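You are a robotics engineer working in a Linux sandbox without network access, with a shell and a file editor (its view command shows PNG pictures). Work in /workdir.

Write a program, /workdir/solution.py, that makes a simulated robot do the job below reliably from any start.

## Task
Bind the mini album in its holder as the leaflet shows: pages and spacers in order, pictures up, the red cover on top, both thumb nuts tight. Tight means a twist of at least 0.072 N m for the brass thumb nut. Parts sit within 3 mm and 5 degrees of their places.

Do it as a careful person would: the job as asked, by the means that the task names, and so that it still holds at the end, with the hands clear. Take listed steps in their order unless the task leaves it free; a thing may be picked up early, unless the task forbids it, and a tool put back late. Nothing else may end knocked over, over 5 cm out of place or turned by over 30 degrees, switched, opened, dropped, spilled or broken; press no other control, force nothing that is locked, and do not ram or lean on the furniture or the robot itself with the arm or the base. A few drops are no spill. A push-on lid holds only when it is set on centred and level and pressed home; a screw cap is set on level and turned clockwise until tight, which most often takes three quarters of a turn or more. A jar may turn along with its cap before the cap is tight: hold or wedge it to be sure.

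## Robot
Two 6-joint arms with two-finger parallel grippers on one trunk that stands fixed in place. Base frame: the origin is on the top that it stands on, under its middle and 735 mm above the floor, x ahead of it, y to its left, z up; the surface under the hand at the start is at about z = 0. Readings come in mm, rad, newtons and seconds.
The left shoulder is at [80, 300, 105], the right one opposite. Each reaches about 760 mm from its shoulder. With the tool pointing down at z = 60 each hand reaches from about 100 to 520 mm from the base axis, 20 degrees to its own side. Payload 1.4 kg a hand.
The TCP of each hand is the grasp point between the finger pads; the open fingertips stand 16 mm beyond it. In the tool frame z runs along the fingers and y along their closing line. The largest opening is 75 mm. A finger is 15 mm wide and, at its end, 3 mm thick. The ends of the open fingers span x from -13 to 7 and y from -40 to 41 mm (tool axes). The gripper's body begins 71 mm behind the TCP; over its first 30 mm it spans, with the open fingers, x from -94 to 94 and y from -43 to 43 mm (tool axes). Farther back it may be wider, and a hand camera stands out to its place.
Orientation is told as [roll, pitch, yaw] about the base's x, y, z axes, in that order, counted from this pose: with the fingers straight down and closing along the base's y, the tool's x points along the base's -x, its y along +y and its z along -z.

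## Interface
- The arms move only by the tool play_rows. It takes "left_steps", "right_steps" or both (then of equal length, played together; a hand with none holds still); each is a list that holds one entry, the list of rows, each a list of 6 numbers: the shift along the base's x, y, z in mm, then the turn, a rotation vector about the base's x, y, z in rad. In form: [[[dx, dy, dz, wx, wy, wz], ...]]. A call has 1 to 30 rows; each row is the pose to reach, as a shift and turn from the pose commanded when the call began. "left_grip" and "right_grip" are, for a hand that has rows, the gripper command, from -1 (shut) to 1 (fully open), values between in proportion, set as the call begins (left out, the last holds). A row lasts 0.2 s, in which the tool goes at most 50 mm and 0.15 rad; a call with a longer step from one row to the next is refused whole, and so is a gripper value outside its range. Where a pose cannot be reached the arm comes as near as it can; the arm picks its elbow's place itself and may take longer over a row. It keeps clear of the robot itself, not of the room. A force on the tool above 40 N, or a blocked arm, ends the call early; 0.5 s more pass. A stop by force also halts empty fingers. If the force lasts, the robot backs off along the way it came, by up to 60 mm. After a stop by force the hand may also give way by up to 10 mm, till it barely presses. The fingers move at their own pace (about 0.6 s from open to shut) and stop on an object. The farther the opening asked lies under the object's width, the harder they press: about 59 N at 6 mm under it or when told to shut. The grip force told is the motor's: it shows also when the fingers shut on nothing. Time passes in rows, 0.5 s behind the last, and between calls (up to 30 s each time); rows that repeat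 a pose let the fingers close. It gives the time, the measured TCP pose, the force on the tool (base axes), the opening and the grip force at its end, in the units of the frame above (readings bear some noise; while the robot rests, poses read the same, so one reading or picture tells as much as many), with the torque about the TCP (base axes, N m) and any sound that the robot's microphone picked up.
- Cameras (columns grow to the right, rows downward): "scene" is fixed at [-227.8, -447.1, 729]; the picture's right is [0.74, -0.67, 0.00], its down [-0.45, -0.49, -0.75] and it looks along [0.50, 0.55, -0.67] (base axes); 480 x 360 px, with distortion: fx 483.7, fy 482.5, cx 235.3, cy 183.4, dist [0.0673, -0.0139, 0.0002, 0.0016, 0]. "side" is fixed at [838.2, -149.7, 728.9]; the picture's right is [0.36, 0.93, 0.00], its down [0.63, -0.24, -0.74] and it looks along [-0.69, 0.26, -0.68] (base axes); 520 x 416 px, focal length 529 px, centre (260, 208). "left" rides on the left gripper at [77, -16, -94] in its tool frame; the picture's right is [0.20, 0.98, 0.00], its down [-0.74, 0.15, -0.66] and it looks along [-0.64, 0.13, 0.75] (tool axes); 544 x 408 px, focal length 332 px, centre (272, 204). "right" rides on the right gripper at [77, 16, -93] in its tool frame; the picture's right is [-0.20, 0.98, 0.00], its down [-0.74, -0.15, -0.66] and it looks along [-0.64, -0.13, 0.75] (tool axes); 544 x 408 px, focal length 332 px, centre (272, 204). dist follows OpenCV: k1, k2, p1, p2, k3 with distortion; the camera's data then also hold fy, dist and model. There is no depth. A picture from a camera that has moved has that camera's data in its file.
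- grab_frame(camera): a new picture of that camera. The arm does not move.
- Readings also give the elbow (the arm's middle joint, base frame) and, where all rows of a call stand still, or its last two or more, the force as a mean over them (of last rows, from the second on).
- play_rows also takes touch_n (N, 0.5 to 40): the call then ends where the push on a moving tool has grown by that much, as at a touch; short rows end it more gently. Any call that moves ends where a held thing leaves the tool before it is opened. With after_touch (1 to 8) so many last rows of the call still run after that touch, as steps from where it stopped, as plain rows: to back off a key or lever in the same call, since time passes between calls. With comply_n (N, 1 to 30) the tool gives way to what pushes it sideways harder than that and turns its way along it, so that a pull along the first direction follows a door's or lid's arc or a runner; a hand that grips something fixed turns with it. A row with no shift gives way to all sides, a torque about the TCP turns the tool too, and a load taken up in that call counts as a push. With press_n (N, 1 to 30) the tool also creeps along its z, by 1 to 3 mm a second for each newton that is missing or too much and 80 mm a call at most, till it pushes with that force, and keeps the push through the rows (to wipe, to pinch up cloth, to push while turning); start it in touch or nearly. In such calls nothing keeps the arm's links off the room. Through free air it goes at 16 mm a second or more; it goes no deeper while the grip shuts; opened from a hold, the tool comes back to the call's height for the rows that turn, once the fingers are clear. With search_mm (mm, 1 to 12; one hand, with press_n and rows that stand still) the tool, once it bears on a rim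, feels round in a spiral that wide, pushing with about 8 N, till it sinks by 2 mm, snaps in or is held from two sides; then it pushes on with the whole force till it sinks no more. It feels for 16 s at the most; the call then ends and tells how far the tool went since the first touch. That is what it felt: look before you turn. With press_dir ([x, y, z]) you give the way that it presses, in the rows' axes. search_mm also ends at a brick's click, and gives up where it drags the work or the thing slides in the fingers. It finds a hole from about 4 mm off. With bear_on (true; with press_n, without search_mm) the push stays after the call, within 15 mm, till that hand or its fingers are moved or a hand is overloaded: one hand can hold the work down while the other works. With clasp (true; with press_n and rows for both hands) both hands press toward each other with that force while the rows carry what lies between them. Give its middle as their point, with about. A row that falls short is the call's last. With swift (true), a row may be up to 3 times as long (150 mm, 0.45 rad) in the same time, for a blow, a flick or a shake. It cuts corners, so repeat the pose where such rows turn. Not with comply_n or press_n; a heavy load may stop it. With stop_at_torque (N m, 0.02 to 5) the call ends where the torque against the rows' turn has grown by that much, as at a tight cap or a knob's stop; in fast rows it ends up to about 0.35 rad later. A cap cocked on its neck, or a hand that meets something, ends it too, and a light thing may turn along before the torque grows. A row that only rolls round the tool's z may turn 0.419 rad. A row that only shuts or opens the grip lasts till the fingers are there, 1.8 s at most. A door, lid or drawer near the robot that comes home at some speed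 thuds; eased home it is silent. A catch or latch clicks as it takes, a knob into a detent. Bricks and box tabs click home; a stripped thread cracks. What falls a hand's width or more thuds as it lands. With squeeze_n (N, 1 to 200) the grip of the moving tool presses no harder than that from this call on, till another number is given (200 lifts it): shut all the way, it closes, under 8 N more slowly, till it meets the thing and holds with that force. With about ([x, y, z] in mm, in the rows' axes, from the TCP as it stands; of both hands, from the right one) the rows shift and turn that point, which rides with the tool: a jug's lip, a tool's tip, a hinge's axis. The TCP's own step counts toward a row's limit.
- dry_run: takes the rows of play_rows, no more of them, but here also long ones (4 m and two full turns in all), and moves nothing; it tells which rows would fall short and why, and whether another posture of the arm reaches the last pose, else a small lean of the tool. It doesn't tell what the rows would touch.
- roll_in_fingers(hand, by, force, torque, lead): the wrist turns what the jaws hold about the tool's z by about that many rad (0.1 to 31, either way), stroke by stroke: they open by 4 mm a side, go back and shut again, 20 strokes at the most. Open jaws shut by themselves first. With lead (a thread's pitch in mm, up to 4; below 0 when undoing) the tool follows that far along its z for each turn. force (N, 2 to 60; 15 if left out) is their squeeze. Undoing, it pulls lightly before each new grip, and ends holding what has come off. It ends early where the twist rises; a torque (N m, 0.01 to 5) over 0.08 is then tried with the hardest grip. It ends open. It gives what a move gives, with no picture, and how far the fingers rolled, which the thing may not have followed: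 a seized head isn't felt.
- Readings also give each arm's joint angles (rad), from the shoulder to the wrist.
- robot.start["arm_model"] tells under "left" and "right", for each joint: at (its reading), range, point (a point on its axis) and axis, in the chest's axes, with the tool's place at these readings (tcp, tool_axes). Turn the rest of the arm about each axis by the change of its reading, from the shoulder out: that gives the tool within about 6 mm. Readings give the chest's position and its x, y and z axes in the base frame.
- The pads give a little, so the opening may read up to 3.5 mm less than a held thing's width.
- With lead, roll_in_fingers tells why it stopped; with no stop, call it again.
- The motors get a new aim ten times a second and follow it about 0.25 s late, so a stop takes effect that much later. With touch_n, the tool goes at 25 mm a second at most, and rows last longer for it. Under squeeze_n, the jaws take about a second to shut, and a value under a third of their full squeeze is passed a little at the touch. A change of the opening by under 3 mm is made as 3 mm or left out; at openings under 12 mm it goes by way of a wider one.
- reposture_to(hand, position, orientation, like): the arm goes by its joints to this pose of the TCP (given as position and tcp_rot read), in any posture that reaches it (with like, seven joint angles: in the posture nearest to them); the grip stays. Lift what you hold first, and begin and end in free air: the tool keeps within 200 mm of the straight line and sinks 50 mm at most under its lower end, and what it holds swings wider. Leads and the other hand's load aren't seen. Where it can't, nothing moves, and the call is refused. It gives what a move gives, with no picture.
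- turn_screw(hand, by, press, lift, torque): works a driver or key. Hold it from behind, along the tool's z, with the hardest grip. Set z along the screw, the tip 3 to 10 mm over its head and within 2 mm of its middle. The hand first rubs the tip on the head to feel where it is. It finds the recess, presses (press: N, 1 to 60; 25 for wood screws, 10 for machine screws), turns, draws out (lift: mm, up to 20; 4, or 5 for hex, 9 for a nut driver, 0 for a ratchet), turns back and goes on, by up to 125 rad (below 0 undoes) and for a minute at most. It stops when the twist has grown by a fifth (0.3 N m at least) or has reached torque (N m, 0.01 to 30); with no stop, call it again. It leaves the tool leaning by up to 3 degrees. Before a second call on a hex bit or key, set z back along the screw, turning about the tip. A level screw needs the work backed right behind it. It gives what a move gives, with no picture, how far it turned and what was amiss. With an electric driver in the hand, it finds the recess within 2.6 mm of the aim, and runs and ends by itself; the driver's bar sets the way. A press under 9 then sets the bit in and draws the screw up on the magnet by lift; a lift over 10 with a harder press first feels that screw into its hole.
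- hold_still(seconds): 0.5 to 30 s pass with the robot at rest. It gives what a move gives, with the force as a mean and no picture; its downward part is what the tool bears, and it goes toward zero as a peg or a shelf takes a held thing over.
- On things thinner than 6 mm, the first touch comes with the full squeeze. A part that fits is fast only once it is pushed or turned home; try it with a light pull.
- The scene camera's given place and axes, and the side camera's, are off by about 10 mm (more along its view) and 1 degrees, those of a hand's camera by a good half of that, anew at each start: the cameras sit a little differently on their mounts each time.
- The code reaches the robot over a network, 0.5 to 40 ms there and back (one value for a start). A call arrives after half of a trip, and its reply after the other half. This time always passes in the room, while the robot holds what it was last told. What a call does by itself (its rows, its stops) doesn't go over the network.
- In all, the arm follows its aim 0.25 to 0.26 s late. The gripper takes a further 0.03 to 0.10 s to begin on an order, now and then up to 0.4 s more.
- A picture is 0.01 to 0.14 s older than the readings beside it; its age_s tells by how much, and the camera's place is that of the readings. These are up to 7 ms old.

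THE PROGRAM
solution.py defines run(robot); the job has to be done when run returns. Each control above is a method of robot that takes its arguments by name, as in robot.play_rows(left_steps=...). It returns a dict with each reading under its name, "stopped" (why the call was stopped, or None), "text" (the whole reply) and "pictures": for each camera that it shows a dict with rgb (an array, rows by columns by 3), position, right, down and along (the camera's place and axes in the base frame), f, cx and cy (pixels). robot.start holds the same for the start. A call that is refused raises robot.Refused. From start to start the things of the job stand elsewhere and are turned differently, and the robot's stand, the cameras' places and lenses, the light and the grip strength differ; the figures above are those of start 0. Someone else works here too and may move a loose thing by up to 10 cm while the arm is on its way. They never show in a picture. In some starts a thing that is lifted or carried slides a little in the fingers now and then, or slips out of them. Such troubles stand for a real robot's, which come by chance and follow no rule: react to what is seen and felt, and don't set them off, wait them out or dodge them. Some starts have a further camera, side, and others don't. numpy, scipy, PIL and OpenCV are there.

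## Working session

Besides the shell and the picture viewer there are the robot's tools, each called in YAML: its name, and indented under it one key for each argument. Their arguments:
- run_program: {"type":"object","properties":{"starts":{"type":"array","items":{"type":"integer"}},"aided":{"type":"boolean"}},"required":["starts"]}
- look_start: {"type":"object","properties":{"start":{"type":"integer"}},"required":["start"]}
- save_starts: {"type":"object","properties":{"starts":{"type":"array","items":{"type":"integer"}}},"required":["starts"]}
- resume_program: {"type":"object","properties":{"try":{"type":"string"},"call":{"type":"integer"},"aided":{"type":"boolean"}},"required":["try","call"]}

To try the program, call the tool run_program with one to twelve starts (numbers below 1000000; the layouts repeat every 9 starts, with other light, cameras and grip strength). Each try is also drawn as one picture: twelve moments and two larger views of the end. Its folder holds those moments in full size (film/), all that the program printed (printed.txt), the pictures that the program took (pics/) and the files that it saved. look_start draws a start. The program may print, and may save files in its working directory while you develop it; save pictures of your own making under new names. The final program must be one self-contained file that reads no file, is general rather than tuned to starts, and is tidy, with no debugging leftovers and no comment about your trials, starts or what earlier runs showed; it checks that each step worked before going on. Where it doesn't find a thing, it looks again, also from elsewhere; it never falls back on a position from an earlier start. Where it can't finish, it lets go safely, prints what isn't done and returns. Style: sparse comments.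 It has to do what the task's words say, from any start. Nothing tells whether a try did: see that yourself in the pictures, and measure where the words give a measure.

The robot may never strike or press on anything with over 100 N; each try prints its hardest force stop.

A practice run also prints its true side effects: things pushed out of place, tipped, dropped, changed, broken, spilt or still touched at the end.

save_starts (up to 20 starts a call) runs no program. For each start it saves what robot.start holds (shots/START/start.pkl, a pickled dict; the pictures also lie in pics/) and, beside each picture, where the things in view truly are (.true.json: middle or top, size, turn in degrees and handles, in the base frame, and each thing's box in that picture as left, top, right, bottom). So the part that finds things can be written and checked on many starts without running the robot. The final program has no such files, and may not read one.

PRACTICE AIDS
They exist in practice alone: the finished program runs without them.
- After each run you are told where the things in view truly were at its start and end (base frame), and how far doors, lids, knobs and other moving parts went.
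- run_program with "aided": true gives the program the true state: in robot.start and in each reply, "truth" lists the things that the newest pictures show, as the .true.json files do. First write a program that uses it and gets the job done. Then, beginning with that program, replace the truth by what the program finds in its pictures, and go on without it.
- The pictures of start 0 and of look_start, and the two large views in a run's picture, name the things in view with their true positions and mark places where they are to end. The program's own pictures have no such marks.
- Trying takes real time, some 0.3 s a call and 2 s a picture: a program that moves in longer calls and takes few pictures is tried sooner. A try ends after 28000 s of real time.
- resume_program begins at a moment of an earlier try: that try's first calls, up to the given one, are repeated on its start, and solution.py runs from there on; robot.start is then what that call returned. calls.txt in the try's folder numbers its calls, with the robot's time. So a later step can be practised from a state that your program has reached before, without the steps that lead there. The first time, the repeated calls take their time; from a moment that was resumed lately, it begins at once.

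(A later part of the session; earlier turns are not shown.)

```bash
cd /workdir; cat src/d_arm.py; cat dev/exp_drop.py; cat dev/exp_r.py; cat dev/build.py
```

```text
# ---------------------------------------------------------------- arms

class Trouble(Exception):
    """A step did not work."""


class Calibration:
    """Kalman filter for how far each hand truly is from its readings, and for the holder's place."""
    LOCAL = np.array([0.5] * 3 + [0.004] * 3)
    ARM = np.r_[[0.04] * 6, [0.02] * 3, [6] * 3, [0.02] * 3, [2] * 3, [0.015] * 3, LOCAL]

    def __init__(self):
        self.P = spread(*self.ARM, *self.ARM, 40, 40, 0.2)
        self.x = np.zeros(len(self.P))
        self.first_seen = self.untouched = None

    @property
    def holder(self):
        return self.first_seen @ flat(*self.x[-3:-1], 0, self.x[-1])

    def basis(self, index, T, J):
        """The effect on the hand of joint zeros, sag, the arm's footing, the hand's seat and a local rest."""
        B, n = np.zeros((6, len(self.x))), len(self.ARM)
        B[:, index * n:(index + 1) * n] = np.c_[J, J[:, 1:4] * J[2, 1:4] / 300, lever(T[:3, 3] - (250, 80, 0)),
                                                both(T[:3, :3]), np.eye(6)]
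        return B

    def forget(self, index, travel):
        local = np.arange(-6, 0) + (index + 1) * len(self.ARM)
        keep = math.exp(-travel / 0.6) * (1 - 0.1 * min(1.0, travel / 0.004))
        self.x[local] *= keep
        self.P[local] *= keep
        self.P[:, local] *= keep
        self.P[local, local] += (1 - keep ** 2) * self.LOCAL ** 2
        if travel > 0.1:
            self.untouched = None

    def loosen(self, index):
        """Allows for a hand that is pushed off its readings. Of views from one place, only the last counts."""
        local = np.arange(-6, 0) + (index + 1) * len(self.ARM)
        shift, self.untouched = self.x[local[:3]], self.untouched or (self.x, self.P)
        self.x, self.P = (state.copy() for state in self.untouched)
        self.P[local] = self.P[:, local] = 0
        self.P[local, local] = np.square([1.8] * 3 + [0.005] * 3)
        self.x[local] = np.r_[shift, 0, 0, 0]

    def learn(self, H, doubt, offset, information):
        gain = self.P @ H.T @ np.linalg.inv(doubt)
        self.x += gain @ offset
        self.P -= gain @ (doubt - np.linalg.inv(np.linalg.inv(doubt) + information)) @ gain.T


def camera_pose(picture):
    axes = np.c_[picture["right"], picture["down"], picture["along"]]
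    return pose(picture["position"], Rotation.from_matrix(axes).as_matrix())


class Arm:
    """One arm with its camera. told is the pose that is read, aim the one commanded, hand the true one."""
    DEAD_BAND = np.array([0.007, 0.018, 0.014, 0.009, 0.010, 0.010])
    ALL, WRIST, SHOULDER, UP = [0, 1, 2, 3, 4, 5], [3, 4, 5], [1], np.eye(6)[2]

    def __init__(self, robot, side, calibration):
        self.robot, self.side, self.calibration = robot, side, calibration
        self.index, self.sign = (0, 1) if side == "left" else (1, -1)
        self.chain, self.told = Chain(robot.start, side), None
        self.read(robot.start)
        self.aim, self.aim_known, self.band = self.told, True, np.array([-self.DEAD_BAND, self.DEAD_BAND])
        self.mount = inv(self.told) @ camera_pose(robot.start["pictures"][side])

    def read(self, reply):
        self.q = np.array(reply[self.side + "_joint angles"])[self.chain.used]
        by_joints, self.J, _ = self.chain.forward(self.q)
        self.gap, self.force = reply[self.side + "_finger_gap"], np.array(reply[self.side + "_ft_force"])
        self.twist = reply[self.side + "_wrist_torque"][2]
        roll, pitch, yaw = reply[self.side + "_tcp_rot"]
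        told = tool(reply[self.side + "_position"], yaw, pitch, roll)
        told = moved(told, diff(by_joints, told) / 2)
        if self.told is not None:
            self.calibration.forget(self.index, norm(diff(told, self.told) * ([1 / 300] * 3 + [1] * 3)))
        self.told = told

    @property
    def hand(self):
        return moved(self.told, self.calibration.basis(self.index, self.told, self.J) @ self.calibration.x)

    @property
    def lag(self):
        return np.linalg.solve(self.J, diff(self.aim, self.told))

    def solve(self, goal):
        """The reading at which the hand is at a true pose, its joint angles and the room that they have left."""
        told, q = goal, self.chain.seed(goal)
        for _ in range(3):
            q, room = self.chain.inverse(told, q)
            if room <= -1:
                break
            told = moved(goal, -self.calibration.basis(self.index, told, self.chain.forward(q)[1]) @ self.calibration.x)
        return told, q, room

    def is_free(self, *goals):
        """Whether the arm reaches these poses in turn and stays clear of the robot, also with the lean that it truly has."""
        told = [self.solve(goal)[0] for goal in goals]
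        leaning = [pose(T[:3, 3], goal[:3, :3]) for T, goal in zip(told, goals)]
        for path, fault in ((told, "fall short"), (leaning, "robot's body")):
            rows = [diff(T, self.aim).tolist() for T in path]
            if fault in self.robot.dry_run(**{self.side + "_steps": [rows]})["text"]:
                return False
        return True

    def play(self, path, grip=None, **options):
        """Runs through the commanded poses."""
        if grip is not None:
            options[self.side + "_grip"] = float(np.clip(grip / 37.5 - 1, -1, 1))
        for first in range(0, len(path), 30):
            part = path[first:first + 30]
            options[self.side + "_steps"] = [[diff(T, self.aim).tolist() for T in part]]
            self.reply = self.robot.play_rows(**options)
            self.read(self.reply)
            if self.reply["stopped"] or "out of reach" in self.reply["text"]:
                print("   short:", self.side, self.reply["stopped"], [l for l in self.reply["text"].splitlines() if "reach" in l])  # DEV
                self.aim, self.aim_known = self.told, False
                raise Trouble(f"the {self.side} arm stopped short")
            self.aim = part[-1]

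    def renew_aim(self):
        """A stop leaves the commanded pose unknown; in free air, this sets it anew."""
        goal = raised(self.told, 5)
        angles = Rotation.from_matrix(goal[:3, :3] @ DOWN).as_euler("xyz")
        self.read(self.robot.reposture_to(hand=self.side, position=goal[:3, 3].tolist(), orientation=angles.tolist(),
                                          like=list(self.reply[self.side + "_joint angles"])))
        self.aim, self.aim_known = goal, True

    def within_range(self, q):
        return np.clip(q, self.chain.range[:, 0] + 0.015, self.chain.range[:, 1] - 0.015)

    def follow(self, joints, unhindered=True, **options):
        """Runs through these joint angles, leading each joint by its dead band."""
        q, lag, path = self.chain.inverse(self.told, self.q)[0], self.lag, []
        for target in joints:
            lag = np.clip(lag + 5 * (target - q), *self.band)
            path.append(self.chain.forward(self.within_range(target + lag))[0])
            q, drive = target, target - q
        self.play(self.spaced(path), **options)
        if unhindered and norm(self.force) < 6:
            for end, way in enumerate((-1, 1)):
                sliding = (way * drive > 0.002) & (lag == self.band[end])
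                seen = way * np.clip(way * self.lag, 0.5 * self.DEAD_BAND, 1.8 * self.DEAD_BAND)
                self.band[end] += 0.25 * sliding * (seen - self.band[end])

    def spaced(self, aims, step=45.0):
        path = [self.aim]
        for aim in aims:
            start, d = path[-1], diff(aim, path[-1])
            n = max(1, math.ceil(norm(d[:3]) / step), math.ceil(norm(d[3:]) / 0.14))
            path += [moved(start, d * (i + 1) / n) for i in range(n)]
        return path[1:] + path[-1:]

    def go(self, goal, step=12.0, **options):
        """Moves the hand in a straight line to a true pose."""
        d, q, joints = diff(self.solve(goal)[0], self.told), self.q, []
        n = max(2, math.ceil(max(norm(d[:3]), 200 * norm(d[3:])) / step))
        for i in range(n):
            q = self.chain.inverse(moved(self.told, d * (i + 1) / n), q)[0]
            joints.append(q)
        self.follow(joints, **options)

    def travel(self, goal, **options):
        """Swings the hand through the air to a true pose, no lower than its way's ends."""
        (told, end, _), joints = self.solve(goal), []
        n = 3 + math.ceil(max(norm(told[:3, 3] - self.told[:3, 3]) / 24, np.abs(end - self.q).max() / 0.09))
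        for i in range(1, n + 1):
            part = (i / n + 0.5 - 0.5 * math.cos(math.pi * i / n)) / 2
            q = self.q + part * (end - self.q)
            T = self.chain.forward(q)[0]
            sag = self.told[2, 3] + part * (told[2, 3] - self.told[2, 3]) - T[2, 3]
            joints.append(self.chain.inverse(raised(T, sag), q)[0] if sag > 0 else q)
        self.follow(joints, **options)

    def error(self, goal, point):
        return np.r_[apply(goal, point) - apply(self.hand, point), diff(goal, self.hand)[3:]]

    def jacobian(self, point):
        return lever(self.hand[:3, :3] @ point) @ self.J

    def joint_steps(self, error, point, joints, weights):
        dq = np.zeros(6)
        dq[joints] = np.linalg.lstsq(self.jacobian(point)[:, joints] * np.c_[weights], error * weights, rcond=None)[0]
        return dq

    def lead_for(self, dq):
        """How far the command has to lead the joints to turn them by dq; the others rest within their dead bands."""
        way, lag = np.sign(dq) * (np.abs(dq) > 0.001), self.lag
        band = np.abs(np.where(way > 0, self.band[1], self.band[0]))
        pushed = way * np.clip(way * lag, 0.8 * band, band + 0.004) + dq
        return np.where(way != 0, pushed, 0.3 * lag + 0.7 * self.band.mean(0))

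    def lead_by(self, leads, step):
        leads = self.within_range(self.q + np.clip(leads, -0.07, 0.07)) - self.q
        self.play(self.spaced([moved(self.told, self.J @ lead) for lead in leads], step))

    def nudge(self, error, point, joints, weights):
        """Works off an error at a point of the hand with these joints alone; friction holds the others."""
        self.lead_by([self.lead_for(self.joint_steps(error, point, joints, weights))], 4.0)

    def lift(self, dz, point):
        self.nudge(dz * self.UP, point, self.SHOULDER, self.UP)

    def rub(self, error, point):
        """Presses down with the shoulder while the wrist rocks a point to and fro round its goal, along the hand's x."""
        lead, before, leads = self.lead_for(self.joint_steps(error, point, self.SHOULDER, self.UP)), 0, []
        for way in (1, -1, 0):
            rocked = error + np.r_[1.7 * way * self.hand[:3, 0], 0, 0, 0]
            dq = self.joint_steps(rocked, point, self.WRIST, [1, 1, 0, 0, 0, 40])
            leads.append(np.r_[lead[:3], (dq + np.where(dq > before, self.band[1], self.band[0]))[3:]])
            before = dq
        self.lead_by(leads, 1.6)

    def excess(self, goal, point, limits):
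        """The errors sideways, in height, in tilt and in yaw, as shares of their limits."""
        error = self.error(goal, point)
        return np.array([norm(error[:2]), abs(error[2]), norm(error[3:5]), abs(error[5])]) / limits

    def settle(self, goal, point, limits, tries=5):
        for _ in range(tries):
            error, excess = self.error(goal, point), self.excess(goal, point, limits)
            if excess.max() < 1:
                return
            if excess[2] > 1 or norm(error[:3]) > 6:
                self.nudge(error, point, self.ALL, [1, 1, 1, 150, 150, 150])
            elif excess[1] > 0.8:
                self.nudge(error, point, self.WRIST + self.SHOULDER, [1, 1, 1, 0, 0, 0.2 / limits[3]])
            else:
                self.nudge(error, point, self.WRIST, [1, 1, 0, 0, 0, 0.2 / limits[3]])

    def grip(self, opening, squeeze=None):
        options = {} if squeeze is None else {"squeeze_n": squeeze}
        self.play([self.aim] * (2 if opening else 5), grip=opening, **options)

    def look(self):
        self.picture = self.robot.grab_frame(camera=self.side)["pictures"][self.side]
        return Shot(self.picture, self.hand @ self.mount).without(self.hand, Fingers(self.gap).hulls())

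    def find_mount(self, pictures):
        """Finds where the camera really sits from the open fingers, which stay sharp in the mean of many pictures."""
        shot = Shot(dict(pictures[0], rgb=np.mean([p["rgb"] for p in pictures], axis=0)), self.mount)
        fingers = Fingers(self.gap)
        edges = fingers.edges()
        log = cv2.GaussianBlur(np.log(shot.image.mean(2) + 10), (0, 0), 2)
        slope = np.dstack([cv2.Sobel(log, cv2.CV_32F, 1, 0), cv2.Sobel(log, cv2.CV_32F, 0, 1)])
        outward = shot.trace(np.eye(4), edges, 2)[1] * np.where(np.isin(edges[:, 7], (0, 3)), -1, 1)[:, None]
        shifts = grid(*[np.arange(-16, 16.1, 2)] * 3)
        score = np.tanh((sample(slope, shot.project(np.eye(4), edges[:, :3] + shifts[:, None])) * outward).sum(2)).mean(1)
        fit = shot.fit(fingers, pose(shifts[score.argmax()]), spread(20, 20, 20, 0.012, 0.012, 0.012), expected=np.eye(4))
        print("   mount", self.side, round(fit.support, 2))  # DEV
        if fit.support < 0.4:
            raise Trouble(f"the {self.side} camera does not show the fingers")
        self.mount = inv(fit.T) @ self.mount

    def doubt(self, T, own):
        """How the filter's state shows in a thing's apparent pose, and that pose's covariance."""
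        basis = self.calibration.basis(self.index, self.told, self.J)
        H = -both(T[:3, :3].T) @ lever(T[:3, 3] - self.hand[:3, 3]) @ basis
        if own is None:
            H[[0, 1, 5], [-3, -2, -1]] = 1
            own = spread(0.05, 0.05, 0.05, 0.001, 0.001, 0.001)
        return H, H @ self.calibration.P @ H.T + own

    def learn(self, shot, fit, expected, own):
        """Takes a fit into the calibration; gives the thing's pose as it stands after that."""
        H, doubt = self.doubt(expected, own)
        seen = inv(shot.T) @ fit.T
        self.calibration.learn(H, doubt, diff(inv(expected) @ fit.T, np.eye(4)), fit.information)
        shot.T = self.hand @ self.mount
        return shot.T @ seen
# practice only: lets go of some parts once, to exercise the recovery
_pick=Job.pick; DONE=set()
def _pick2(self,arm,part,grip):
    _pick(self,arm,part,grip)
    k=12-len(self.todo)
    if k in DONE or k not in (0,1,10,11): return
    DONE.add(k); hand=arm.hand.copy()
    if k<2:
        hand[:2,3]+=np.array((340,400) if arm.sign>0 else (350,-265))-(hand@part.held)[:2,3]
        arm.travel(hand); arm.go(with_tips_at(hand,35))
    if k==11: arm.go(with_tips_at(pose((0,50*np.sign(hand[1,3]-85)*-1,0))@hand,40))
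    print('DROP',part.thing.name,apply(arm.hand,TIPS))
    arm.grip(min(75,arm.gap+6)); arm.grip(0)
    arm.aim,arm.aim_known=arm.told,False
    raise Trouble('dropped')
Job.pick=_pick2
# practice only: resume an older checkpoint
def resume(job,trouble=False):
    job.__dict__.setdefault('last_place',None)
    job.vacated=[v if isinstance(v,tuple) else (29.0,v) for v in job.vacated]
    try:
        if trouble: job.withdraw()
        job.todo=job.todo[:1]
        job.bind()
    except Trouble as t: print('GAVE UP',t)
import sys,glob
# build.py final | dev | path/to/experiment.py  [replay_run calls]
mode=sys.argv[1]
t=''.join(open(f).read() for f in sorted(glob.glob('/workdir/src/*.py')))
if mode=='final': t=''.join(l for l in t.splitlines(True) if not l.rstrip().endswith('# DEV'))
else:
    if mode!='dev': t+='\n\n'+open(mode).read()
    t+='\nQUIET=25\nREPLAY=%r\n'%((sys.argv[2],int(sys.argv[3])) if len(sys.argv)>2 else None,)
    t+=open('/workdir/dev/rec.py').read()
open('/workdir/solution.py','w').write(t)
compile(t,'solution.py','exec');print(len(t.splitlines()),'lines')
```

```bash
cd /workdir; cat src/a_geometry.py src/b_models.py
```

```text
"""Binds the post-bound mini album: pages and spacers onto the posts, then both thumb nuts.

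Lengths are in mm, poses are 4x4 matrices. A part's frame lies in the middle of its top
face, with x along its length and y toward its hinge edge.
"""
import contextlib
import math

import cv2
import numpy as np
from scipy.spatial.transform import Rotation

DOWN = np.diag([-1.0, 1.0, -1.0])


def turn(w):
    return cv2.Rodrigues(np.asarray(w, float))[0]


def pose(p=(0, 0, 0), R=np.eye(3)):
    T = np.eye(4)
    T[:3, :3], T[:3, 3] = R, p
    return T


def flat(x, y, z, yaw=0.0):
    return pose((x, y, z), turn((0, 0, yaw)))


def tool(p, yaw=0.0, pitch=0.0, roll=0.0):
    return pose(p, Rotation.from_euler("xyz", [roll, pitch, yaw]).as_matrix() @ DOWN)


def inv(T):
    return pose(-T[:3, :3].T @ T[:3, 3], T[:3, :3].T)


def apply(T, points):
    return np.asarray(points, float) @ T[:3, :3].T + T[:3, 3]


def diff(A, B):
    """The shift and turn, in base axes, that take pose B to pose A."""
    return np.r_[A[:3, 3] - B[:3, 3], Rotation.from_matrix(A[:3, :3] @ B[:3, :3].T).as_rotvec()]


def moved(T, d):
    return pose(T[:3, 3] + d[:3], turn(d[3:]) @ T[:3, :3])


def raised(T, dz):
    return pose((0, 0, dz)) @ T


def yaw_of(T):
    return math.atan2(-T[0, 1], T[1, 1])


def wrap(angle):
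    return (angle + math.pi) % (2 * math.pi) - math.pi


def norm(v):
    return float(np.linalg.norm(v))


def spread(*sigmas):
    return np.diag(np.square(sigmas))


def grid(*axes):
    return np.stack(np.meshgrid(*axes), axis=-1).reshape(-1, len(axes))


def lever(arm):
    """Carries a shift and turn over to a point this far from where they were given."""
    return np.block([[np.eye(3), np.cross(arm, np.eye(3))], [np.zeros((3, 3)), np.eye(3)]])


def both(R):
    return np.kron(np.eye(2), R)


class Chain:
    """Kinematics of one arm."""

    def __init__(self, start, side):
        model, chest = start["arm_model"][side], np.array(start["chest position"])
        self.used = [i for i, axis in enumerate(model["axis"]) if any(axis)]
        self.zero, self.range, self.point, self.axis = (
            np.array(model[key], float)[self.used] for key in ("at", "range", "point", "axis"))
        self.point += chest
        self.axis /= np.linalg.norm(self.axis, axis=1)[:, None]
        self.tcp = pose(model["tcp"] + chest, Rotation.from_matrix(np.array(model["tool_axes"]).T).as_matrix())

    def forward(self, q):
        """The tool's pose, its Jacobian and the joints' places."""
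        T, points, axes = np.eye(4), [], []
        for axis, point, angle in zip(self.axis, self.point, q - self.zero):
            points.append(apply(T, point))
            axes.append(T[:3, :3] @ axis)
            R = turn(axis * angle)
            T = T @ pose(point - R @ point, R)
        T, points, axes = T @ self.tcp, np.array(points), np.array(axes)
        return T, np.c_[np.cross(axes, T[:3, 3] - points), axes].T, points

    def seed(self, T):
        """Joint angles from which to seek a pose with the fingers down."""
        q, (x, y) = self.zero.copy(), T[:2, 3] - self.point[0, :2]
        q[0] = math.atan2(y, x) * self.axis[0, 2]
        q[5] = wrap(yaw_of(T) - math.atan2(y, x)) * np.sign(self.axis[5, 2])
        return q

    def inverse(self, T, q):
        """Joint angles near q for the pose T, and how far they stay from their ends (below 0: no way)."""
        scale = np.array([1, 1, 1, 200, 200, 200.0])
        for _ in range(25):
            now, J, _ = self.forward(q)
            error, J = diff(T, now) * scale, J * scale[:, None]
            if norm(error) < 0.005:
                return q, float(np.minimum(q - self.range[:, 0], self.range[:, 1] - q).min())
            step = np.linalg.solve(J.T @ J + 4 * np.eye(6), J.T @ error)
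            q = q + step * min(1.0, 0.3 / np.abs(step).max())
        return q, -1.0


# ---------------------------------------------------------------- shapes of the things
# An outline is an array of edge samples: point (3), direction (3), is-a-thin-line, curve number.

THICK, PHOTO, WALL, HALF_LENGTH, BEVEL = 3.0, 3.0, 2.4, 60.0, 0.13
HOLE_X, HOLE_Y, HOLE_R = 40.0, 21.0, 3.22
HOLDER_Z, POST_HEIGHT, SHANK_HEIGHT, POST_R, TIP_R = 17.0, 40.0, 30.8, 2.4, 1.5
REST_Z = 9.0
NUT_R, NUT_HEIGHT, KNURL_HEIGHT, BORE_R, PITCH = 8.7, 11.0, 8.2, 2.73, 0.8
TIP_Z = 16.0
FINGER_FRONT = np.array([[6, 2.88, 14.5], [5.84, 4.09, 8], [5.7, 5.67, 0], [5.62, 7.55, -10], [5.59, 10.02, -16],
                         [5.49, 13.53, -24], [5.2, 18.9, -36], [7, 29, -56]])
FINGER_BACK = np.array([[6, 0, 16], [-5.45, 0, 16], [-9.03, 0, 12], [-14.55, 0, 6], [-19.41, 0, 0], [-31.1, 0, -16]])


def line(a, b, thin=0, step=2.0):
    a, b = np.array(a, float), np.array(b, float)
    n = max(2, int(norm(b - a) / step))
    points = a + (np.arange(n)[:, None] + 0.5) / n * (b - a)
    return np.c_[points, np.tile((b - a) / norm(b - a), (n, 1)), np.full(n, thin)]


def ring(x, y, z, r, n=20):
    t = np.arange(n) * 2 * math.pi / n
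    return np.c_[x + r * np.cos(t), y + r * np.sin(t), np.full(n, z), -np.sin(t), np.cos(t), np.zeros((n, 2))]


def outline(curves):
    return np.vstack([np.c_[curve, np.full(len(curve), i)] for i, curve in enumerate(curves)])


def box(a, b, z0, z1, x=0.0, y=0.0):
    return np.array([[x + i * a, y + j * b, z] for i in (-1, 1) for j in (-1, 1) for z in (z0, z1)])


def sides(a, b, eye):
    """Each side of a rectangle, with how far the eye stands outside it."""
    return [((a, -b), (a, b), eye[0] - a), ((a, b), (-a, b), eye[1] - b),
            ((-a, b), (-a, -b), -eye[0] - a), ((-a, -b), (a, -b), -eye[1] - b)]


def cylinder_sides(x, y, r, z0, z1, eye, step=2.0):
    toward = (eye[:2] - (x, y)) / max(norm(eye[:2] - (x, y)), 1.01 * r)
    c = r / max(norm(eye[:2] - (x, y)), 1.01 * r)
    feet = [(x, y) + r * (c * toward + s * math.sqrt(1 - c * c) * toward[::-1] * (1, -1)) for s in (-1, 1)]
    return [line((*foot, z0), (*foot, z1), step=step) for foot in feet]


def bore(x, y, r, depth, eye):
    """A hole's upper rim, and as much of its lower rim as shows."""
    lower = ring(x, y, -depth, r, 28)
    crossing = lower[:, :2] + (eye[:2] - lower[:, :2]) * depth / (eye[2] + depth)
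    return np.vstack([ring(x, y, 0, r, 28), lower[np.linalg.norm(crossing - (x, y), axis=1) < r - 0.5]])


class Sheet:
    """A page, the cover or a spacer. It is on the posts once its underside is lower than threaded."""
    in_grip, aim_limits = spread(0.8, 0.3, 0.6, 0.012, 0.012, 0.012), (0.38, 1.2, 0.04, 0.005)
    sliding = spread(4, 0, 2, 0, 0.1, 0)

    def __init__(self, name, colour, half_width=29.0):
        self.name, self.colour, self.half = name, colour, half_width
        self.is_page, self.ground = half_width > 10, REST_Z
        self.width, self.height, self.threaded = 2 * half_width, THICK, SHANK_HEIGHT - 1.0
        self.hole_y = HOLE_Y if self.is_page else 0.0
        self.holes = np.array([[-HOLE_X, self.hole_y, 0], [HOLE_X, self.hole_y, 0]])
        self.hull = box(HALF_LENGTH, half_width, -THICK, 0)
        self.patch = np.array([[x, self.hole_y + y, 0] for y in (-4, 0, 4) for x in (-54, -49, *range(-30, 31, 5), 49, 54)])
        self.yaws = np.radians(np.arange(0, 360 if self.is_page else 180, 3))

    def edges(self, eye):
        curves = []
        for p, q, outside in sides(HALF_LENGTH - BEVEL, self.half - BEVEL, eye):
            face = WALL * max(outside, 0) / eye[2]
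            levels = (0,) if face == 0 else (-WALL,) if face < 1.0 else (0, -WALL)
            curves.append(np.vstack([line((*p, z), (*q, z), step=2.0 if norm(np.subtract(p, q)) > 20 else 1.0)[1:-1]
                                     for z in levels]))
        curves += [bore(*hole[:2], HOLE_R, WALL, eye) for hole in self.holes]
        if self.is_page:
            curves.append(line((-58, 13, 0), (58, 13, 0), thin=1))
        return outline(curves)


class Holder:
    """The holder with the back cover and its posts; its frame lies on the back cover."""
    name, colour = "holder", "red"
    patch = np.array([[x, y, 0] for y in (15, 17) for x in range(-56, -42, 2)]
                     + [[x, y, 0] for y in (15, 17) for x in range(-10, 30, 3)], float)
    yaws = np.radians(np.arange(0, 360, 3))
    profile = ((-0.96, -0.75), (0, -3.95), (-0.16, -15.8))

    def __init__(self):
        self.stack = 0.0

    def edges(self, eye):
        curves = []
        for i, (_, _, outside) in enumerate(sides(77, 45.93, eye)):
            out, z = max(self.profile, key=lambda corner: (corner[0] - outside) / (eye[2] - corner[1]))
            p, q, _ = sides(77 + out, 45.93 + out, eye)[i]
            curves.append(line((*p, z), (*q, z))[1:-1])
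        curves += [ring(x, y, 0.3, 3.56) for x in (-69.06, 69.06) for y in (-37.95, 37.95)]
        if self.stack == 0:
            corners = [(-56.05, -26.05, 0), (56.05, -26.05, 0), (56.05, 12.2, 0), (-56.05, 12.2, 0)]
            curves += [line(corners[i - 1], corners[i]) for i in range(4)]
        return outline(curves)


class Posts:
    """Both posts from a height up, in the back cover's frame."""

    def __init__(self, bare_from):
        self.bare_from = min(bare_from, POST_HEIGHT - 3)

    def edges(self, eye):
        curves = []
        for x in (-HOLE_X, HOLE_X):
            curves += cylinder_sides(x, HOLE_Y, POST_R, self.bare_from, POST_HEIGHT - 2, eye, 1.0)
            shoulder, tip = ring(x, HOLE_Y, POST_HEIGHT - 2, POST_R, 36), ring(x, HOLE_Y, POST_HEIGHT, TIP_R, 36)
            lean = (tip[:, :2] - (x, HOLE_Y)) / TIP_R @ ((x, HOLE_Y) - eye[:2]) * 2 / (eye[2] - POST_HEIGHT)
            curves.append(np.where(lean[:, None] > POST_R - TIP_R, tip, shoulder)[lean > 0])
        return outline(curves)


class Nut:
    name, colour = "thumb nut", "brass"
    is_page, ground, width, height, threaded = False, 0.0, 18.0, NUT_HEIGHT, POST_HEIGHT - 3.5
    in_grip, aim_limits = spread(6, 0.3, 8, 0.012, 0.012, 0.012), (0.4, 1.2, 0.04, 0.15)
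    sliding = spread(0, 0, 0, 0, 0.1, 0)
    hole_y, holes = 0.0, np.zeros((1, 3))
    hull = np.vstack([ring(0, 0, z, 9.2, 12)[:, :3] for z in (0, -NUT_HEIGHT)])
    patch = ring(0, 0, 0, 5.8, 12)[:, :3]
    yaws = np.zeros(1)

    def edges(self, eye):
        foot = ring(0, 0, -KNURL_HEIGHT, NUT_R, 40)
        foot = foot[foot[:, :2] @ eye[:2] > NUT_R ** 2 + 0.2 * NUT_R * norm(eye[:2])]
        return outline([ring(0, 0, 0, NUT_R, 40), ring(0, 0, 0, BORE_R), foot,
                        *cylinder_sides(0, 0, NUT_R, 1 - KNURL_HEIGHT, -1, eye, 1.0)])


class Fingers:
    """The open fingers in the tool's frame."""

    def __init__(self, gap):
        self.gap = gap

    def placed(self, points, side):
        return points * (1, side, 1) + (0, side * self.gap / 2, 0)

    def edges(self, eye=None):
        curves = []
        for side in (-1, 1):
            for path in (FINGER_FRONT[:6], FINGER_BACK):
                path = self.placed(path, side)
                curves.append(np.vstack([line(a, b, step=1.0) for a, b in zip(path, path[1:])]))
        return outline(curves)

    def hulls(self):
        slices = [np.array([[x, y, z], [x, 0, z], [back, 0, z], [back, 0.8 * y, z]]) for x, y, z, back in (
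            (6, 2.6, 16, -5.5), (5.7, 5.7, 0, -19.5), (5.6, 7.6, -10, -27), (5.5, 13.6, -24, -38),
            (5.5, 19.5, -36, -50), (8, 31, -58, -75))]
        return [self.placed(np.vstack(pair), side) for side in (-1, 1) for pair in zip(slices, slices[1:])]
```

```bash
cd /workdir; cat src/c_vision.py
```

```text
# ---------------------------------------------------------------- vision

# Each colour: hue and its tolerance in degrees, least and greatest saturation.
COLOURS = {"blue": (213, 16, 0.35, 1.0), "yellow": (49, 12, 0.42, 1.0), "pink": (328, 24, 0.14, 0.56),
           "green": (102, 24, 0.33, 1.0), "red": (354, 13, 0.52, 1.0), "white": (0, 999, 0.0, 0.2),
           "brown": (29, 12, 0.28, 0.78), "brass": (41, 12, 0.5, 1.0)}


def sample(image, uv):
    uv = np.clip(uv, -1e4, 1e4).astype(np.float32)
    grid = uv if uv.ndim == 3 else uv[None]
    values = cv2.remap(image, grid[..., 0], grid[..., 1], cv2.INTER_LINEAR)
    return values if uv.ndim == 3 else values[0]


def likeness(rgb, colour):
    hue, spread, low, high = COLOURS[colour]
    hsv = cv2.cvtColor(np.atleast_3d(rgb).reshape(-1, 1, 3).astype(np.float32), cv2.COLOR_RGB2HSV)[:, 0]
    off = np.abs((hsv[:, 0] - hue + 180) % 360 - 180)
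    margin = np.minimum((spread - off) / 6, np.minimum(hsv[:, 1] - low + (low == 0), high - hsv[:, 1] + (high == 1)) / 0.08)
    return np.clip(0.5 + margin, 0, 1).reshape(rgb.shape[:-1]).astype(np.float32)


def distinct(poses, count):
    """The first poses of a list that differ from one another."""
    kept = []
    for T in poses:
        if len(kept) < count and all(np.abs((T - other)[:3] * (1, 1, 1, 0.02)).max() > 0.12 for other in kept):
            kept.append(T)
    return kept


class Fit:
    """A thing's pose T as found in one picture, with how well it is known and how well the edges agree."""

    def __init__(self, T, information, good, seen, curve):
        self.T, self.information, self.curve = T, information, curve
        self.good, self.seen = good, seen
        self.visible = float(seen.mean())
        self.support = float(good.sum() / max(seen.sum(), 1))

    def support_of(self, *curves):
        chosen = np.isin(self.curve, curves)
        return float(self.good[chosen].sum() / max(self.seen[chosen].sum(), 0.3 * chosen.sum(), 1))


class Shot:
    """A picture, the pose T of the camera that took it, and the pixels that are known to be blocked."""

    def __init__(self, picture, T):
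        self.image = picture["rgb"].astype(np.float32)
        self.f, self.centre = picture["f"], np.array([picture["cx"], picture["cy"]]) - 0.5
        self.T = T
        self.free = np.zeros(self.image.shape[:2], np.uint8)
        self.free[3:-3, 3:-3] = 1
        pixels = self.image[:240:4, ::4].reshape(-1, 3) + 1
        grey = pixels[(pixels.min(1) > 0.72 * pixels.max(1)) & (pixels.min(1) > 70) & (pixels.max(1) < 250)]
        self.balance = np.median(grey.mean(1, keepdims=True) / grey, axis=0) if len(grey) > 200 else np.ones(3)

    def project(self, T, points):
        X = apply(inv(self.T) @ T, points)
        return X[..., :2] / np.maximum(X[..., 2:], 1.0) * self.f + self.centre

    def ray_to(self, uv, z):
        ray = np.c_[(np.atleast_2d(uv) - self.centre) / self.f, np.ones(len(np.atleast_2d(uv)))] @ self.T[:3, :3].T
        return self.T[:3, 3] + ray * ((z - self.T[2, 3]) / np.minimum(ray[:, 2:], -1e-3))

    def without(self, T, hulls, margin=2):
        """The same picture with what lies behind these convex bodies left out."""
        shot = object.__new__(Shot)
        shot.__dict__.update(self.__dict__, free=self.free.copy())
        for hull in hulls:
            corners = cv2.convexHull(np.clip(self.project(T, hull), -3000, 3000).round().astype(np.int32))
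            cv2.fillConvexPoly(shot.free, corners, 0)
            cv2.polylines(shot.free, [corners], True, 0, 2 * margin + 1)
        return shot

    def sees(self, T, points):
        return sample(self.free.astype(np.float32), self.project(T, points)) > 0.99

    def colour_match(self, thing, T):
        seen = self.sees(T, thing.patch)
        rgb = sample(self.image, self.project(T, thing.patch))[seen] * self.balance
        return float(likeness(rgb, thing.colour).mean()) if seen.sum() > 3 else 0.0

    def trace(self, T, edges, reach):
        """For each edge sample: its normal in the picture, how far off the picture's edge lies, its contrast."""
        uv = self.project(T, edges[:, :3])
        along = self.project(T, edges[:, :3] + 0.1 * edges[:, 3:6]) - uv
        along /= np.linalg.norm(along, axis=1)[:, None] + 1e-9
        normal = along[:, ::-1] * (1, -1)
        offsets = np.arange(-reach - 2, reach + 2.01, 0.5)
        across = uv[:, None] + offsets[None, :, None] * normal[:, None]
        profile = sum(sample(self.image, across + k * along[:, None]) for k in (-1, 0, 1)) / 3
        grey = profile.mean(2)
        step = np.linalg.norm(profile[:, 5:-1] + profile[:, 4:-2] - profile[:, 2:-4] - profile[:, 1:-5], axis=2) / 3
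        before, after = profile[:, :-6], profile[:, 6:]
        ridge = np.linalg.norm((before + after) / 2 - profile[:, 3:-3], axis=2) - np.linalg.norm(before - after, axis=2) / 4
        response, offsets = np.where(edges[:, 6:7] > 0, np.maximum(ridge, 0) / 1.5, step), offsets[3:-3]
        left, middle, right = response[:, :-2], response[:, 1:-1], response[:, 2:]
        merit = np.sqrt(middle) * np.exp(-(offsets[1:-1] / reach) ** 2) * ((middle >= left) & (middle > right))
        rows, best = np.arange(len(uv)), merit.argmax(1)
        left, middle, right = left[rows, best], middle[rows, best], right[rows, best]
        offset = offsets[best + 1] + 0.25 * np.clip((right - left) / np.maximum(2 * middle - left - right, 1e-6), -1, 1)
        contrast = middle / (grey[rows, best + 4] + 30) * (merit[rows, best] > 0)
        seen = sample(self.free.astype(np.float32), uv) > 0.99
        return uv, normal, offset, contrast * seen, seen

    def fit(self, thing, T, doubt, reaches=(6, 4, 3, 2, 1.5, 1.5), expected=None):
        """Pulls the thing's outline onto the picture's edges. doubt: the covariance (own axes) round expected."""
        prior, expected = np.linalg.inv(doubt), T if expected is None else expected
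        for reach in reaches:
            edges = thing.edges(apply(inv(T), self.T[:3, 3]))
            uv, normal, offset, contrast, seen = self.trace(T, edges, reach)
            J = np.stack([((self.project(T @ moved(np.eye(4), d * 1e-4), edges[:, :3]) - uv) * normal).sum(1) * 1e4
                          for d in np.eye(6)], axis=1)
            away, step = diff(inv(T) @ expected, np.eye(4)), np.zeros(6)
            for scale in np.array([1.0, 0.6, 0.4, 0.3, 0.3]) * reach:
                weight = np.clip(contrast / 0.1 - 0.25, 0, 1) / (1 + ((offset - J @ step) / scale) ** 2) ** 2 / reach ** 2
                information = J.T @ (J * weight[:, None])
                step = np.linalg.solve(information + prior, J.T @ (weight * offset) + prior @ away)
            T = T @ moved(np.eye(4), step)
        good = seen & (contrast > 0.04) & (np.abs(offset - J @ step) < 0.9)
        return Fit(T, information, good, seen, edges[:, 7])

    def best_fit(self, thing, starts, doubt, expected, reaches=(4, 3, 2, 1.5, 1.5)):
        """The best of the fits from these poses; neighbouring edges may lead a single one astray."""
        fit = max((self.fit(thing, T, doubt, reaches, expected) for T in starts), key=lambda f: f.good.sum())
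        ahead = np.r_[(fit.T[:3, 3] - self.T[:3, 3])[:2], 0]
        others = [self.fit(thing, pose(way * ahead / norm(ahead)) @ fit.T, doubt, (2, 1.5, 1.5), expected)
                  for way in (-1.4, 1.4)]
        return max([fit] + others, key=lambda f: f.good.sum())

    def search(self, thing, plane, half, yaws, count, cell=1.5):
        """The likeliest poses of a thing that lies in the xy plane of a frame, up to half from its origin."""
        edges = thing.edges(np.array([0, 0, 1e4]))
        edges = edges[edges[:, 2] > -2]
        size = int(np.linalg.norm(edges[:, :2], axis=1).max() / cell) + 4
        n = int(half / cell) + size
        fine = (np.arange(4 * n + 2) - 2 * n - 0.5) * cell / 2
        uv = self.project(plane, np.stack([*np.meshgrid(fine, fine), np.zeros((len(fine),) * 2)], axis=2))
        free = cv2.erode(sample(self.free, uv), np.ones((3, 3), np.uint8))
        view = sample(self.image, uv)
        log = cv2.GaussianBlur(np.log(view + 30), (0, 0), 0.8)
        gx, gy = cv2.Sobel(log, cv2.CV_32F, 1, 0), cv2.Sobel(log, cv2.CV_32F, 0, 1)
        power = np.sqrt((gx * gx + gy * gy).sum(2))
        gain = free / (power * power + 0.25)
        layers = np.dstack([(gx * gx - gy * gy).sum(2) * gain, 2 * (gx * gy).sum(2) * gain,
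                            likeness(view * self.balance, thing.colour) * free]).astype(np.float32)
        layers = cv2.GaussianBlur(cv2.resize(layers, (2 * n + 1,) * 2, interpolation=cv2.INTER_AREA), (0, 0), 0.8)
        scores = []
        for yaw in yaws:
            R, template = turn((0, 0, yaw)), np.zeros((2 * size + 1, 2 * size + 1, 3), np.float32)
            cells = np.round(edges[:, :3] @ R.T / cell).astype(int) + size
            angle = 2 * (np.arctan2(edges[:, 4], edges[:, 3]) + yaw)
            np.add.at(template, (cells[:, 1], cells[:, 0]), -np.c_[np.cos(angle), np.sin(angle), 0 * angle] / len(edges))
            cells = np.round(thing.patch @ R.T / cell).astype(int) + size
            np.add.at(template, (cells[:, 1], cells[:, 0], 2), (0.1 if thing.colour == "white" else 0.4) / len(cells))
            scores.append(cv2.matchTemplate(layers, template, cv2.TM_CCORR))
        scores, found = np.array(scores), []
        for _ in range(count):
            k, row, col = np.unravel_index(scores.argmax(), scores.shape)
            found.append(plane @ flat((col - n + size) * cell, (row - n + size) * cell, 0, yaws[k]))
            alike = np.abs(wrap(np.asarray(yaws) - yaws[k])) < 0.2
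            scores[alike, max(row - 2, 0):row + 3, max(col - 2, 0):col + 3] = -1
        return found

    def clues(self, colour, slack):
        """Maps of how well an edge in each of eight directions, and then the colour, shows within slack pixels."""
        log = cv2.GaussianBlur(np.log(self.image + 30), (0, 0), 1.0)
        gx, gy = cv2.Sobel(log, cv2.CV_32F, 1, 0), cv2.Sobel(log, cv2.CV_32F, 0, 1)
        power, maps = (gx * gx + gy * gy).sum(2), []
        for angle in np.arange(8) * math.pi / 8:
            across = np.square(gy * math.cos(angle) - gx * math.sin(angle)).sum(2)
            edge = (across / (power + 1e-6)) ** 4 * power / (power + 0.1)
            maps.append(cv2.blur(cv2.dilate(cv2.blur(edge, (3, 3)), np.ones((slack, slack))), (slack, slack)))
        return np.where(self.free, np.array(maps + [likeness(self.image * self.balance, colour)]), 0.2)

    def best_shifts(self, thing, poses, shifts, slack):
        """Moves each pose by the shift that fits the picture best; gives them in order, the likeliest first."""
        maps, edges = self.clues(thing.colour, slack), thing.edges(np.array([0, 0, 1e4]))
        edges, patch = edges[edges[:, 2] > -2][::5], thing.patch[::5]
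        weights = np.r_[np.full(len(edges), 1 / len(edges)), np.full(len(patch), 0.3 / len(patch))]
        camera, found = inv(self.T), []
        for T in poses:
            du, dv = (self.project(T, edges[:, :3] + edges[:, 3:6]) - self.project(T, edges[:, :3])).T
            layers = np.r_[np.round(np.arctan2(dv, du) * 8 / math.pi).astype(int) % 8, [8] * len(patch)]
            x, y, z = apply(camera @ T, np.vstack([edges[:, :3], patch])).T[:, None] + (camera[:3, :3] @ shifts.T)[..., None]
            cols, rows = ((a * self.f / z + c + 0.5).astype(int).clip(0, n - 1)
                          for a, c, n in zip((x, y), self.centre, maps.shape[:0:-1]))
            scores = maps[layers, rows, cols] @ weights
            found.append((scores.max(), pose(shifts[scores.argmax()]) @ T))
        return [T for _, T in sorted(found, key=lambda entry: -entry[0])]

    def search_leaning(self, thing, spot, count):
        """The likeliest poses of a sheet that lies at any tilt near a spot, its lowest corner about at that height."""
        rolls = np.arange(-1.2, 1.3, 0.2) if thing.is_page else np.arange(-1.6, 1.7, 0.4)
        angles = grid(rolls, np.arange(-0.4, 0.5, 0.2), np.radians(np.arange(0, 360 if thing.is_page else 180, 4)))
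        poses = [pose(spot, R) for R in Rotation.from_euler("xyz", angles).as_matrix()]
        poses = [raised(T, spot[2] - apply(T, thing.hull)[:, 2].min()) for T in poses]
        poses = [T for T in poses if apply(inv(T), self.T[:3, 3])[2] > 0.35 * norm(self.T[:3, 3] - T[:3, 3])]
        poses = self.best_shifts(thing, poses, grid(*[np.arange(-60, 61, 4)] * 2, [0]), 7)
        for keep, slack, size in ((150, 5, 1.0), (60, 3, 0.5)):
            turns = grid(*[(-1, 0, 1)] * 3) * (0.1 if thing.is_page else 0.2, 0.08, 0.02) * size
            poses = [T @ pose(R=turn(w)) for T in poses[:keep] for w in turns]
            shifts = grid(*[np.linspace(-1, 1, 5)] * 3) * (3, 3, 8) * size
            poses = self.best_shifts(thing, poses, shifts @ self.T[:3, :3].T, slack)
            poses = distinct(poses, 60)
        return poses[:count]
```

```bash
cd /workdir; cat dev/rec.py; cat dev/ed.py; awk 'length>126 && !/# DEV/ {print FILENAME": "FNR": "length}' src/*.py; grep -h "Setback\|shifted" runs/03[2-5]*/printed.txt runs/035*/out.txt | sort | uniq -c | sort -rn | head -20
```

```text
import pickle, traceback, time, io
def _pack(v):
    if isinstance(v,Shot): return dict(T=v.T.copy(),free=np.packbits(v.free))
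    if isinstance(v,Fit): return dict(v.__dict__)
    if isinstance(v,(Sheet,Nut)): return v.name
    return v
class _P(pickle.Pickler):
    def persistent_id(s,o):
        if isinstance(o,Recorder): return ('robot','')
        if isinstance(o,(Sheet,Nut)): return ('thing',o.name)
        if isinstance(o,type) and globals().get(o.__name__) is o and o.__name__!='Rotation': return ('cls',o.__name__)
class _U(pickle.Unpickler):
    def persistent_load(s,p): return REC if p[0]=='robot' else globals()[p[1]] if p[0]=='cls' else {t.name:t for t in ORDER+[NUT]}[p[1]]
class Recorder:
    def __init__(s,robot):
        s.robot=robot; s.start=robot.start; s.Refused=robot.Refused; s.log=[('start',{},robot.start)]; s.n=0; s.states={}
    def __getattr__(s,name):
        def call(**kw):
            s.n+=1
            try: r=getattr(s.robot,name)(**kw)
            except s.Refused as e:
                s.log.append((name,kw,('refused',str(e)))); raise
            s.log.append((name,kw,r)); return r
        return call
    def checkpoint(s,job,**extra):
        f=io.BytesIO(); _P(f).dump((job,extra)); s.states[s.n]=f.getvalue(); print('   checkpoint')
    def note(s,tag,**kw): s.log.append(('note',tag,dict({k:_pack(v) for k,v in kw.items()},n=s.n)))
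def _resume(job,trouble=False):
    if trouble: job.withdraw()
    job.bind()
_run=run
def run(robot):
    global REC,print
    REC=Recorder(robot); lines=[]; import builtins
    def print(*a): lines.append('%4d '%REC.n+' '.join(map(str,a)))
    t=time.process_time(); np.set_printoptions(precision=1,suppress=True,linewidth=170)
    try:
        if REPLAY:
            job,extra=_U(io.BytesIO(pickle.load(open('/workdir/runs/%s/states.pkl'%REPLAY[0],'rb'))[REPLAY[1]])).load(); REC.n=REPLAY[1]
            REC.log.append(('note','resume',dict(n=REC.n,aims={a.side:a.aim for a in job.arms})))
            (globals().get('resume') or _resume)(job,**extra)
        else: _run(REC)
    except Exception: print(traceback.format_exc())
    finally:
        pickle.dump(REC.log,open('log.pkl','wb')); pickle.dump(REC.states,open('states.pkl','wb')); open('out.txt','w').write('\n'.join(lines)+'\n')
        builtins.print('\n'.join(l for l in lines if not l.startswith('     ',4) and not l.startswith('    ',4))[-QUIET*20:],'\ncpu',round(time.process_time()-t))
def sub(f,a,b):
    f='/workdir/src/'+f; t=open(f).read(); assert t.count(a)==1,(f,a,t.count(a)); open(f,'w').write(t.replace(a,b))
src/e_job.py: 475: 133
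     10 Setback: the fingers do not get round the thumb nut.
      6 The title page has shifted in the fingers.
      6 Setback: the spacer was not found.
      4 Setback: the right arm stopped short.
      4 Setback: the left arm stopped short.
      2 The spacer has shifted in the fingers.
      1 The yellow page has shifted in the fingers.
      1 The thumb nut has shifted in the fingers.
      1 Setback: the spacer is not where it was.
      1 Setback: the red cover does not go onto the posts.
      1 Setback: the fingers do not get round the spacer.
      1 Setback: the fingers do not get round the green page.
      1 1087 Setback: the title page was not found.
      1  987 Setback: the title page was not found.
      1  895 Setback: the title page was not found.
      1  811 Setback: the title page was not found.
      1  715 Setback: the title page was not found.
      1  653 The red cover has shifted in the fingers.
      1  609 Setback: the left arm stopped short.
      1  446 Setback: the fingers do not get round the spacer.
```

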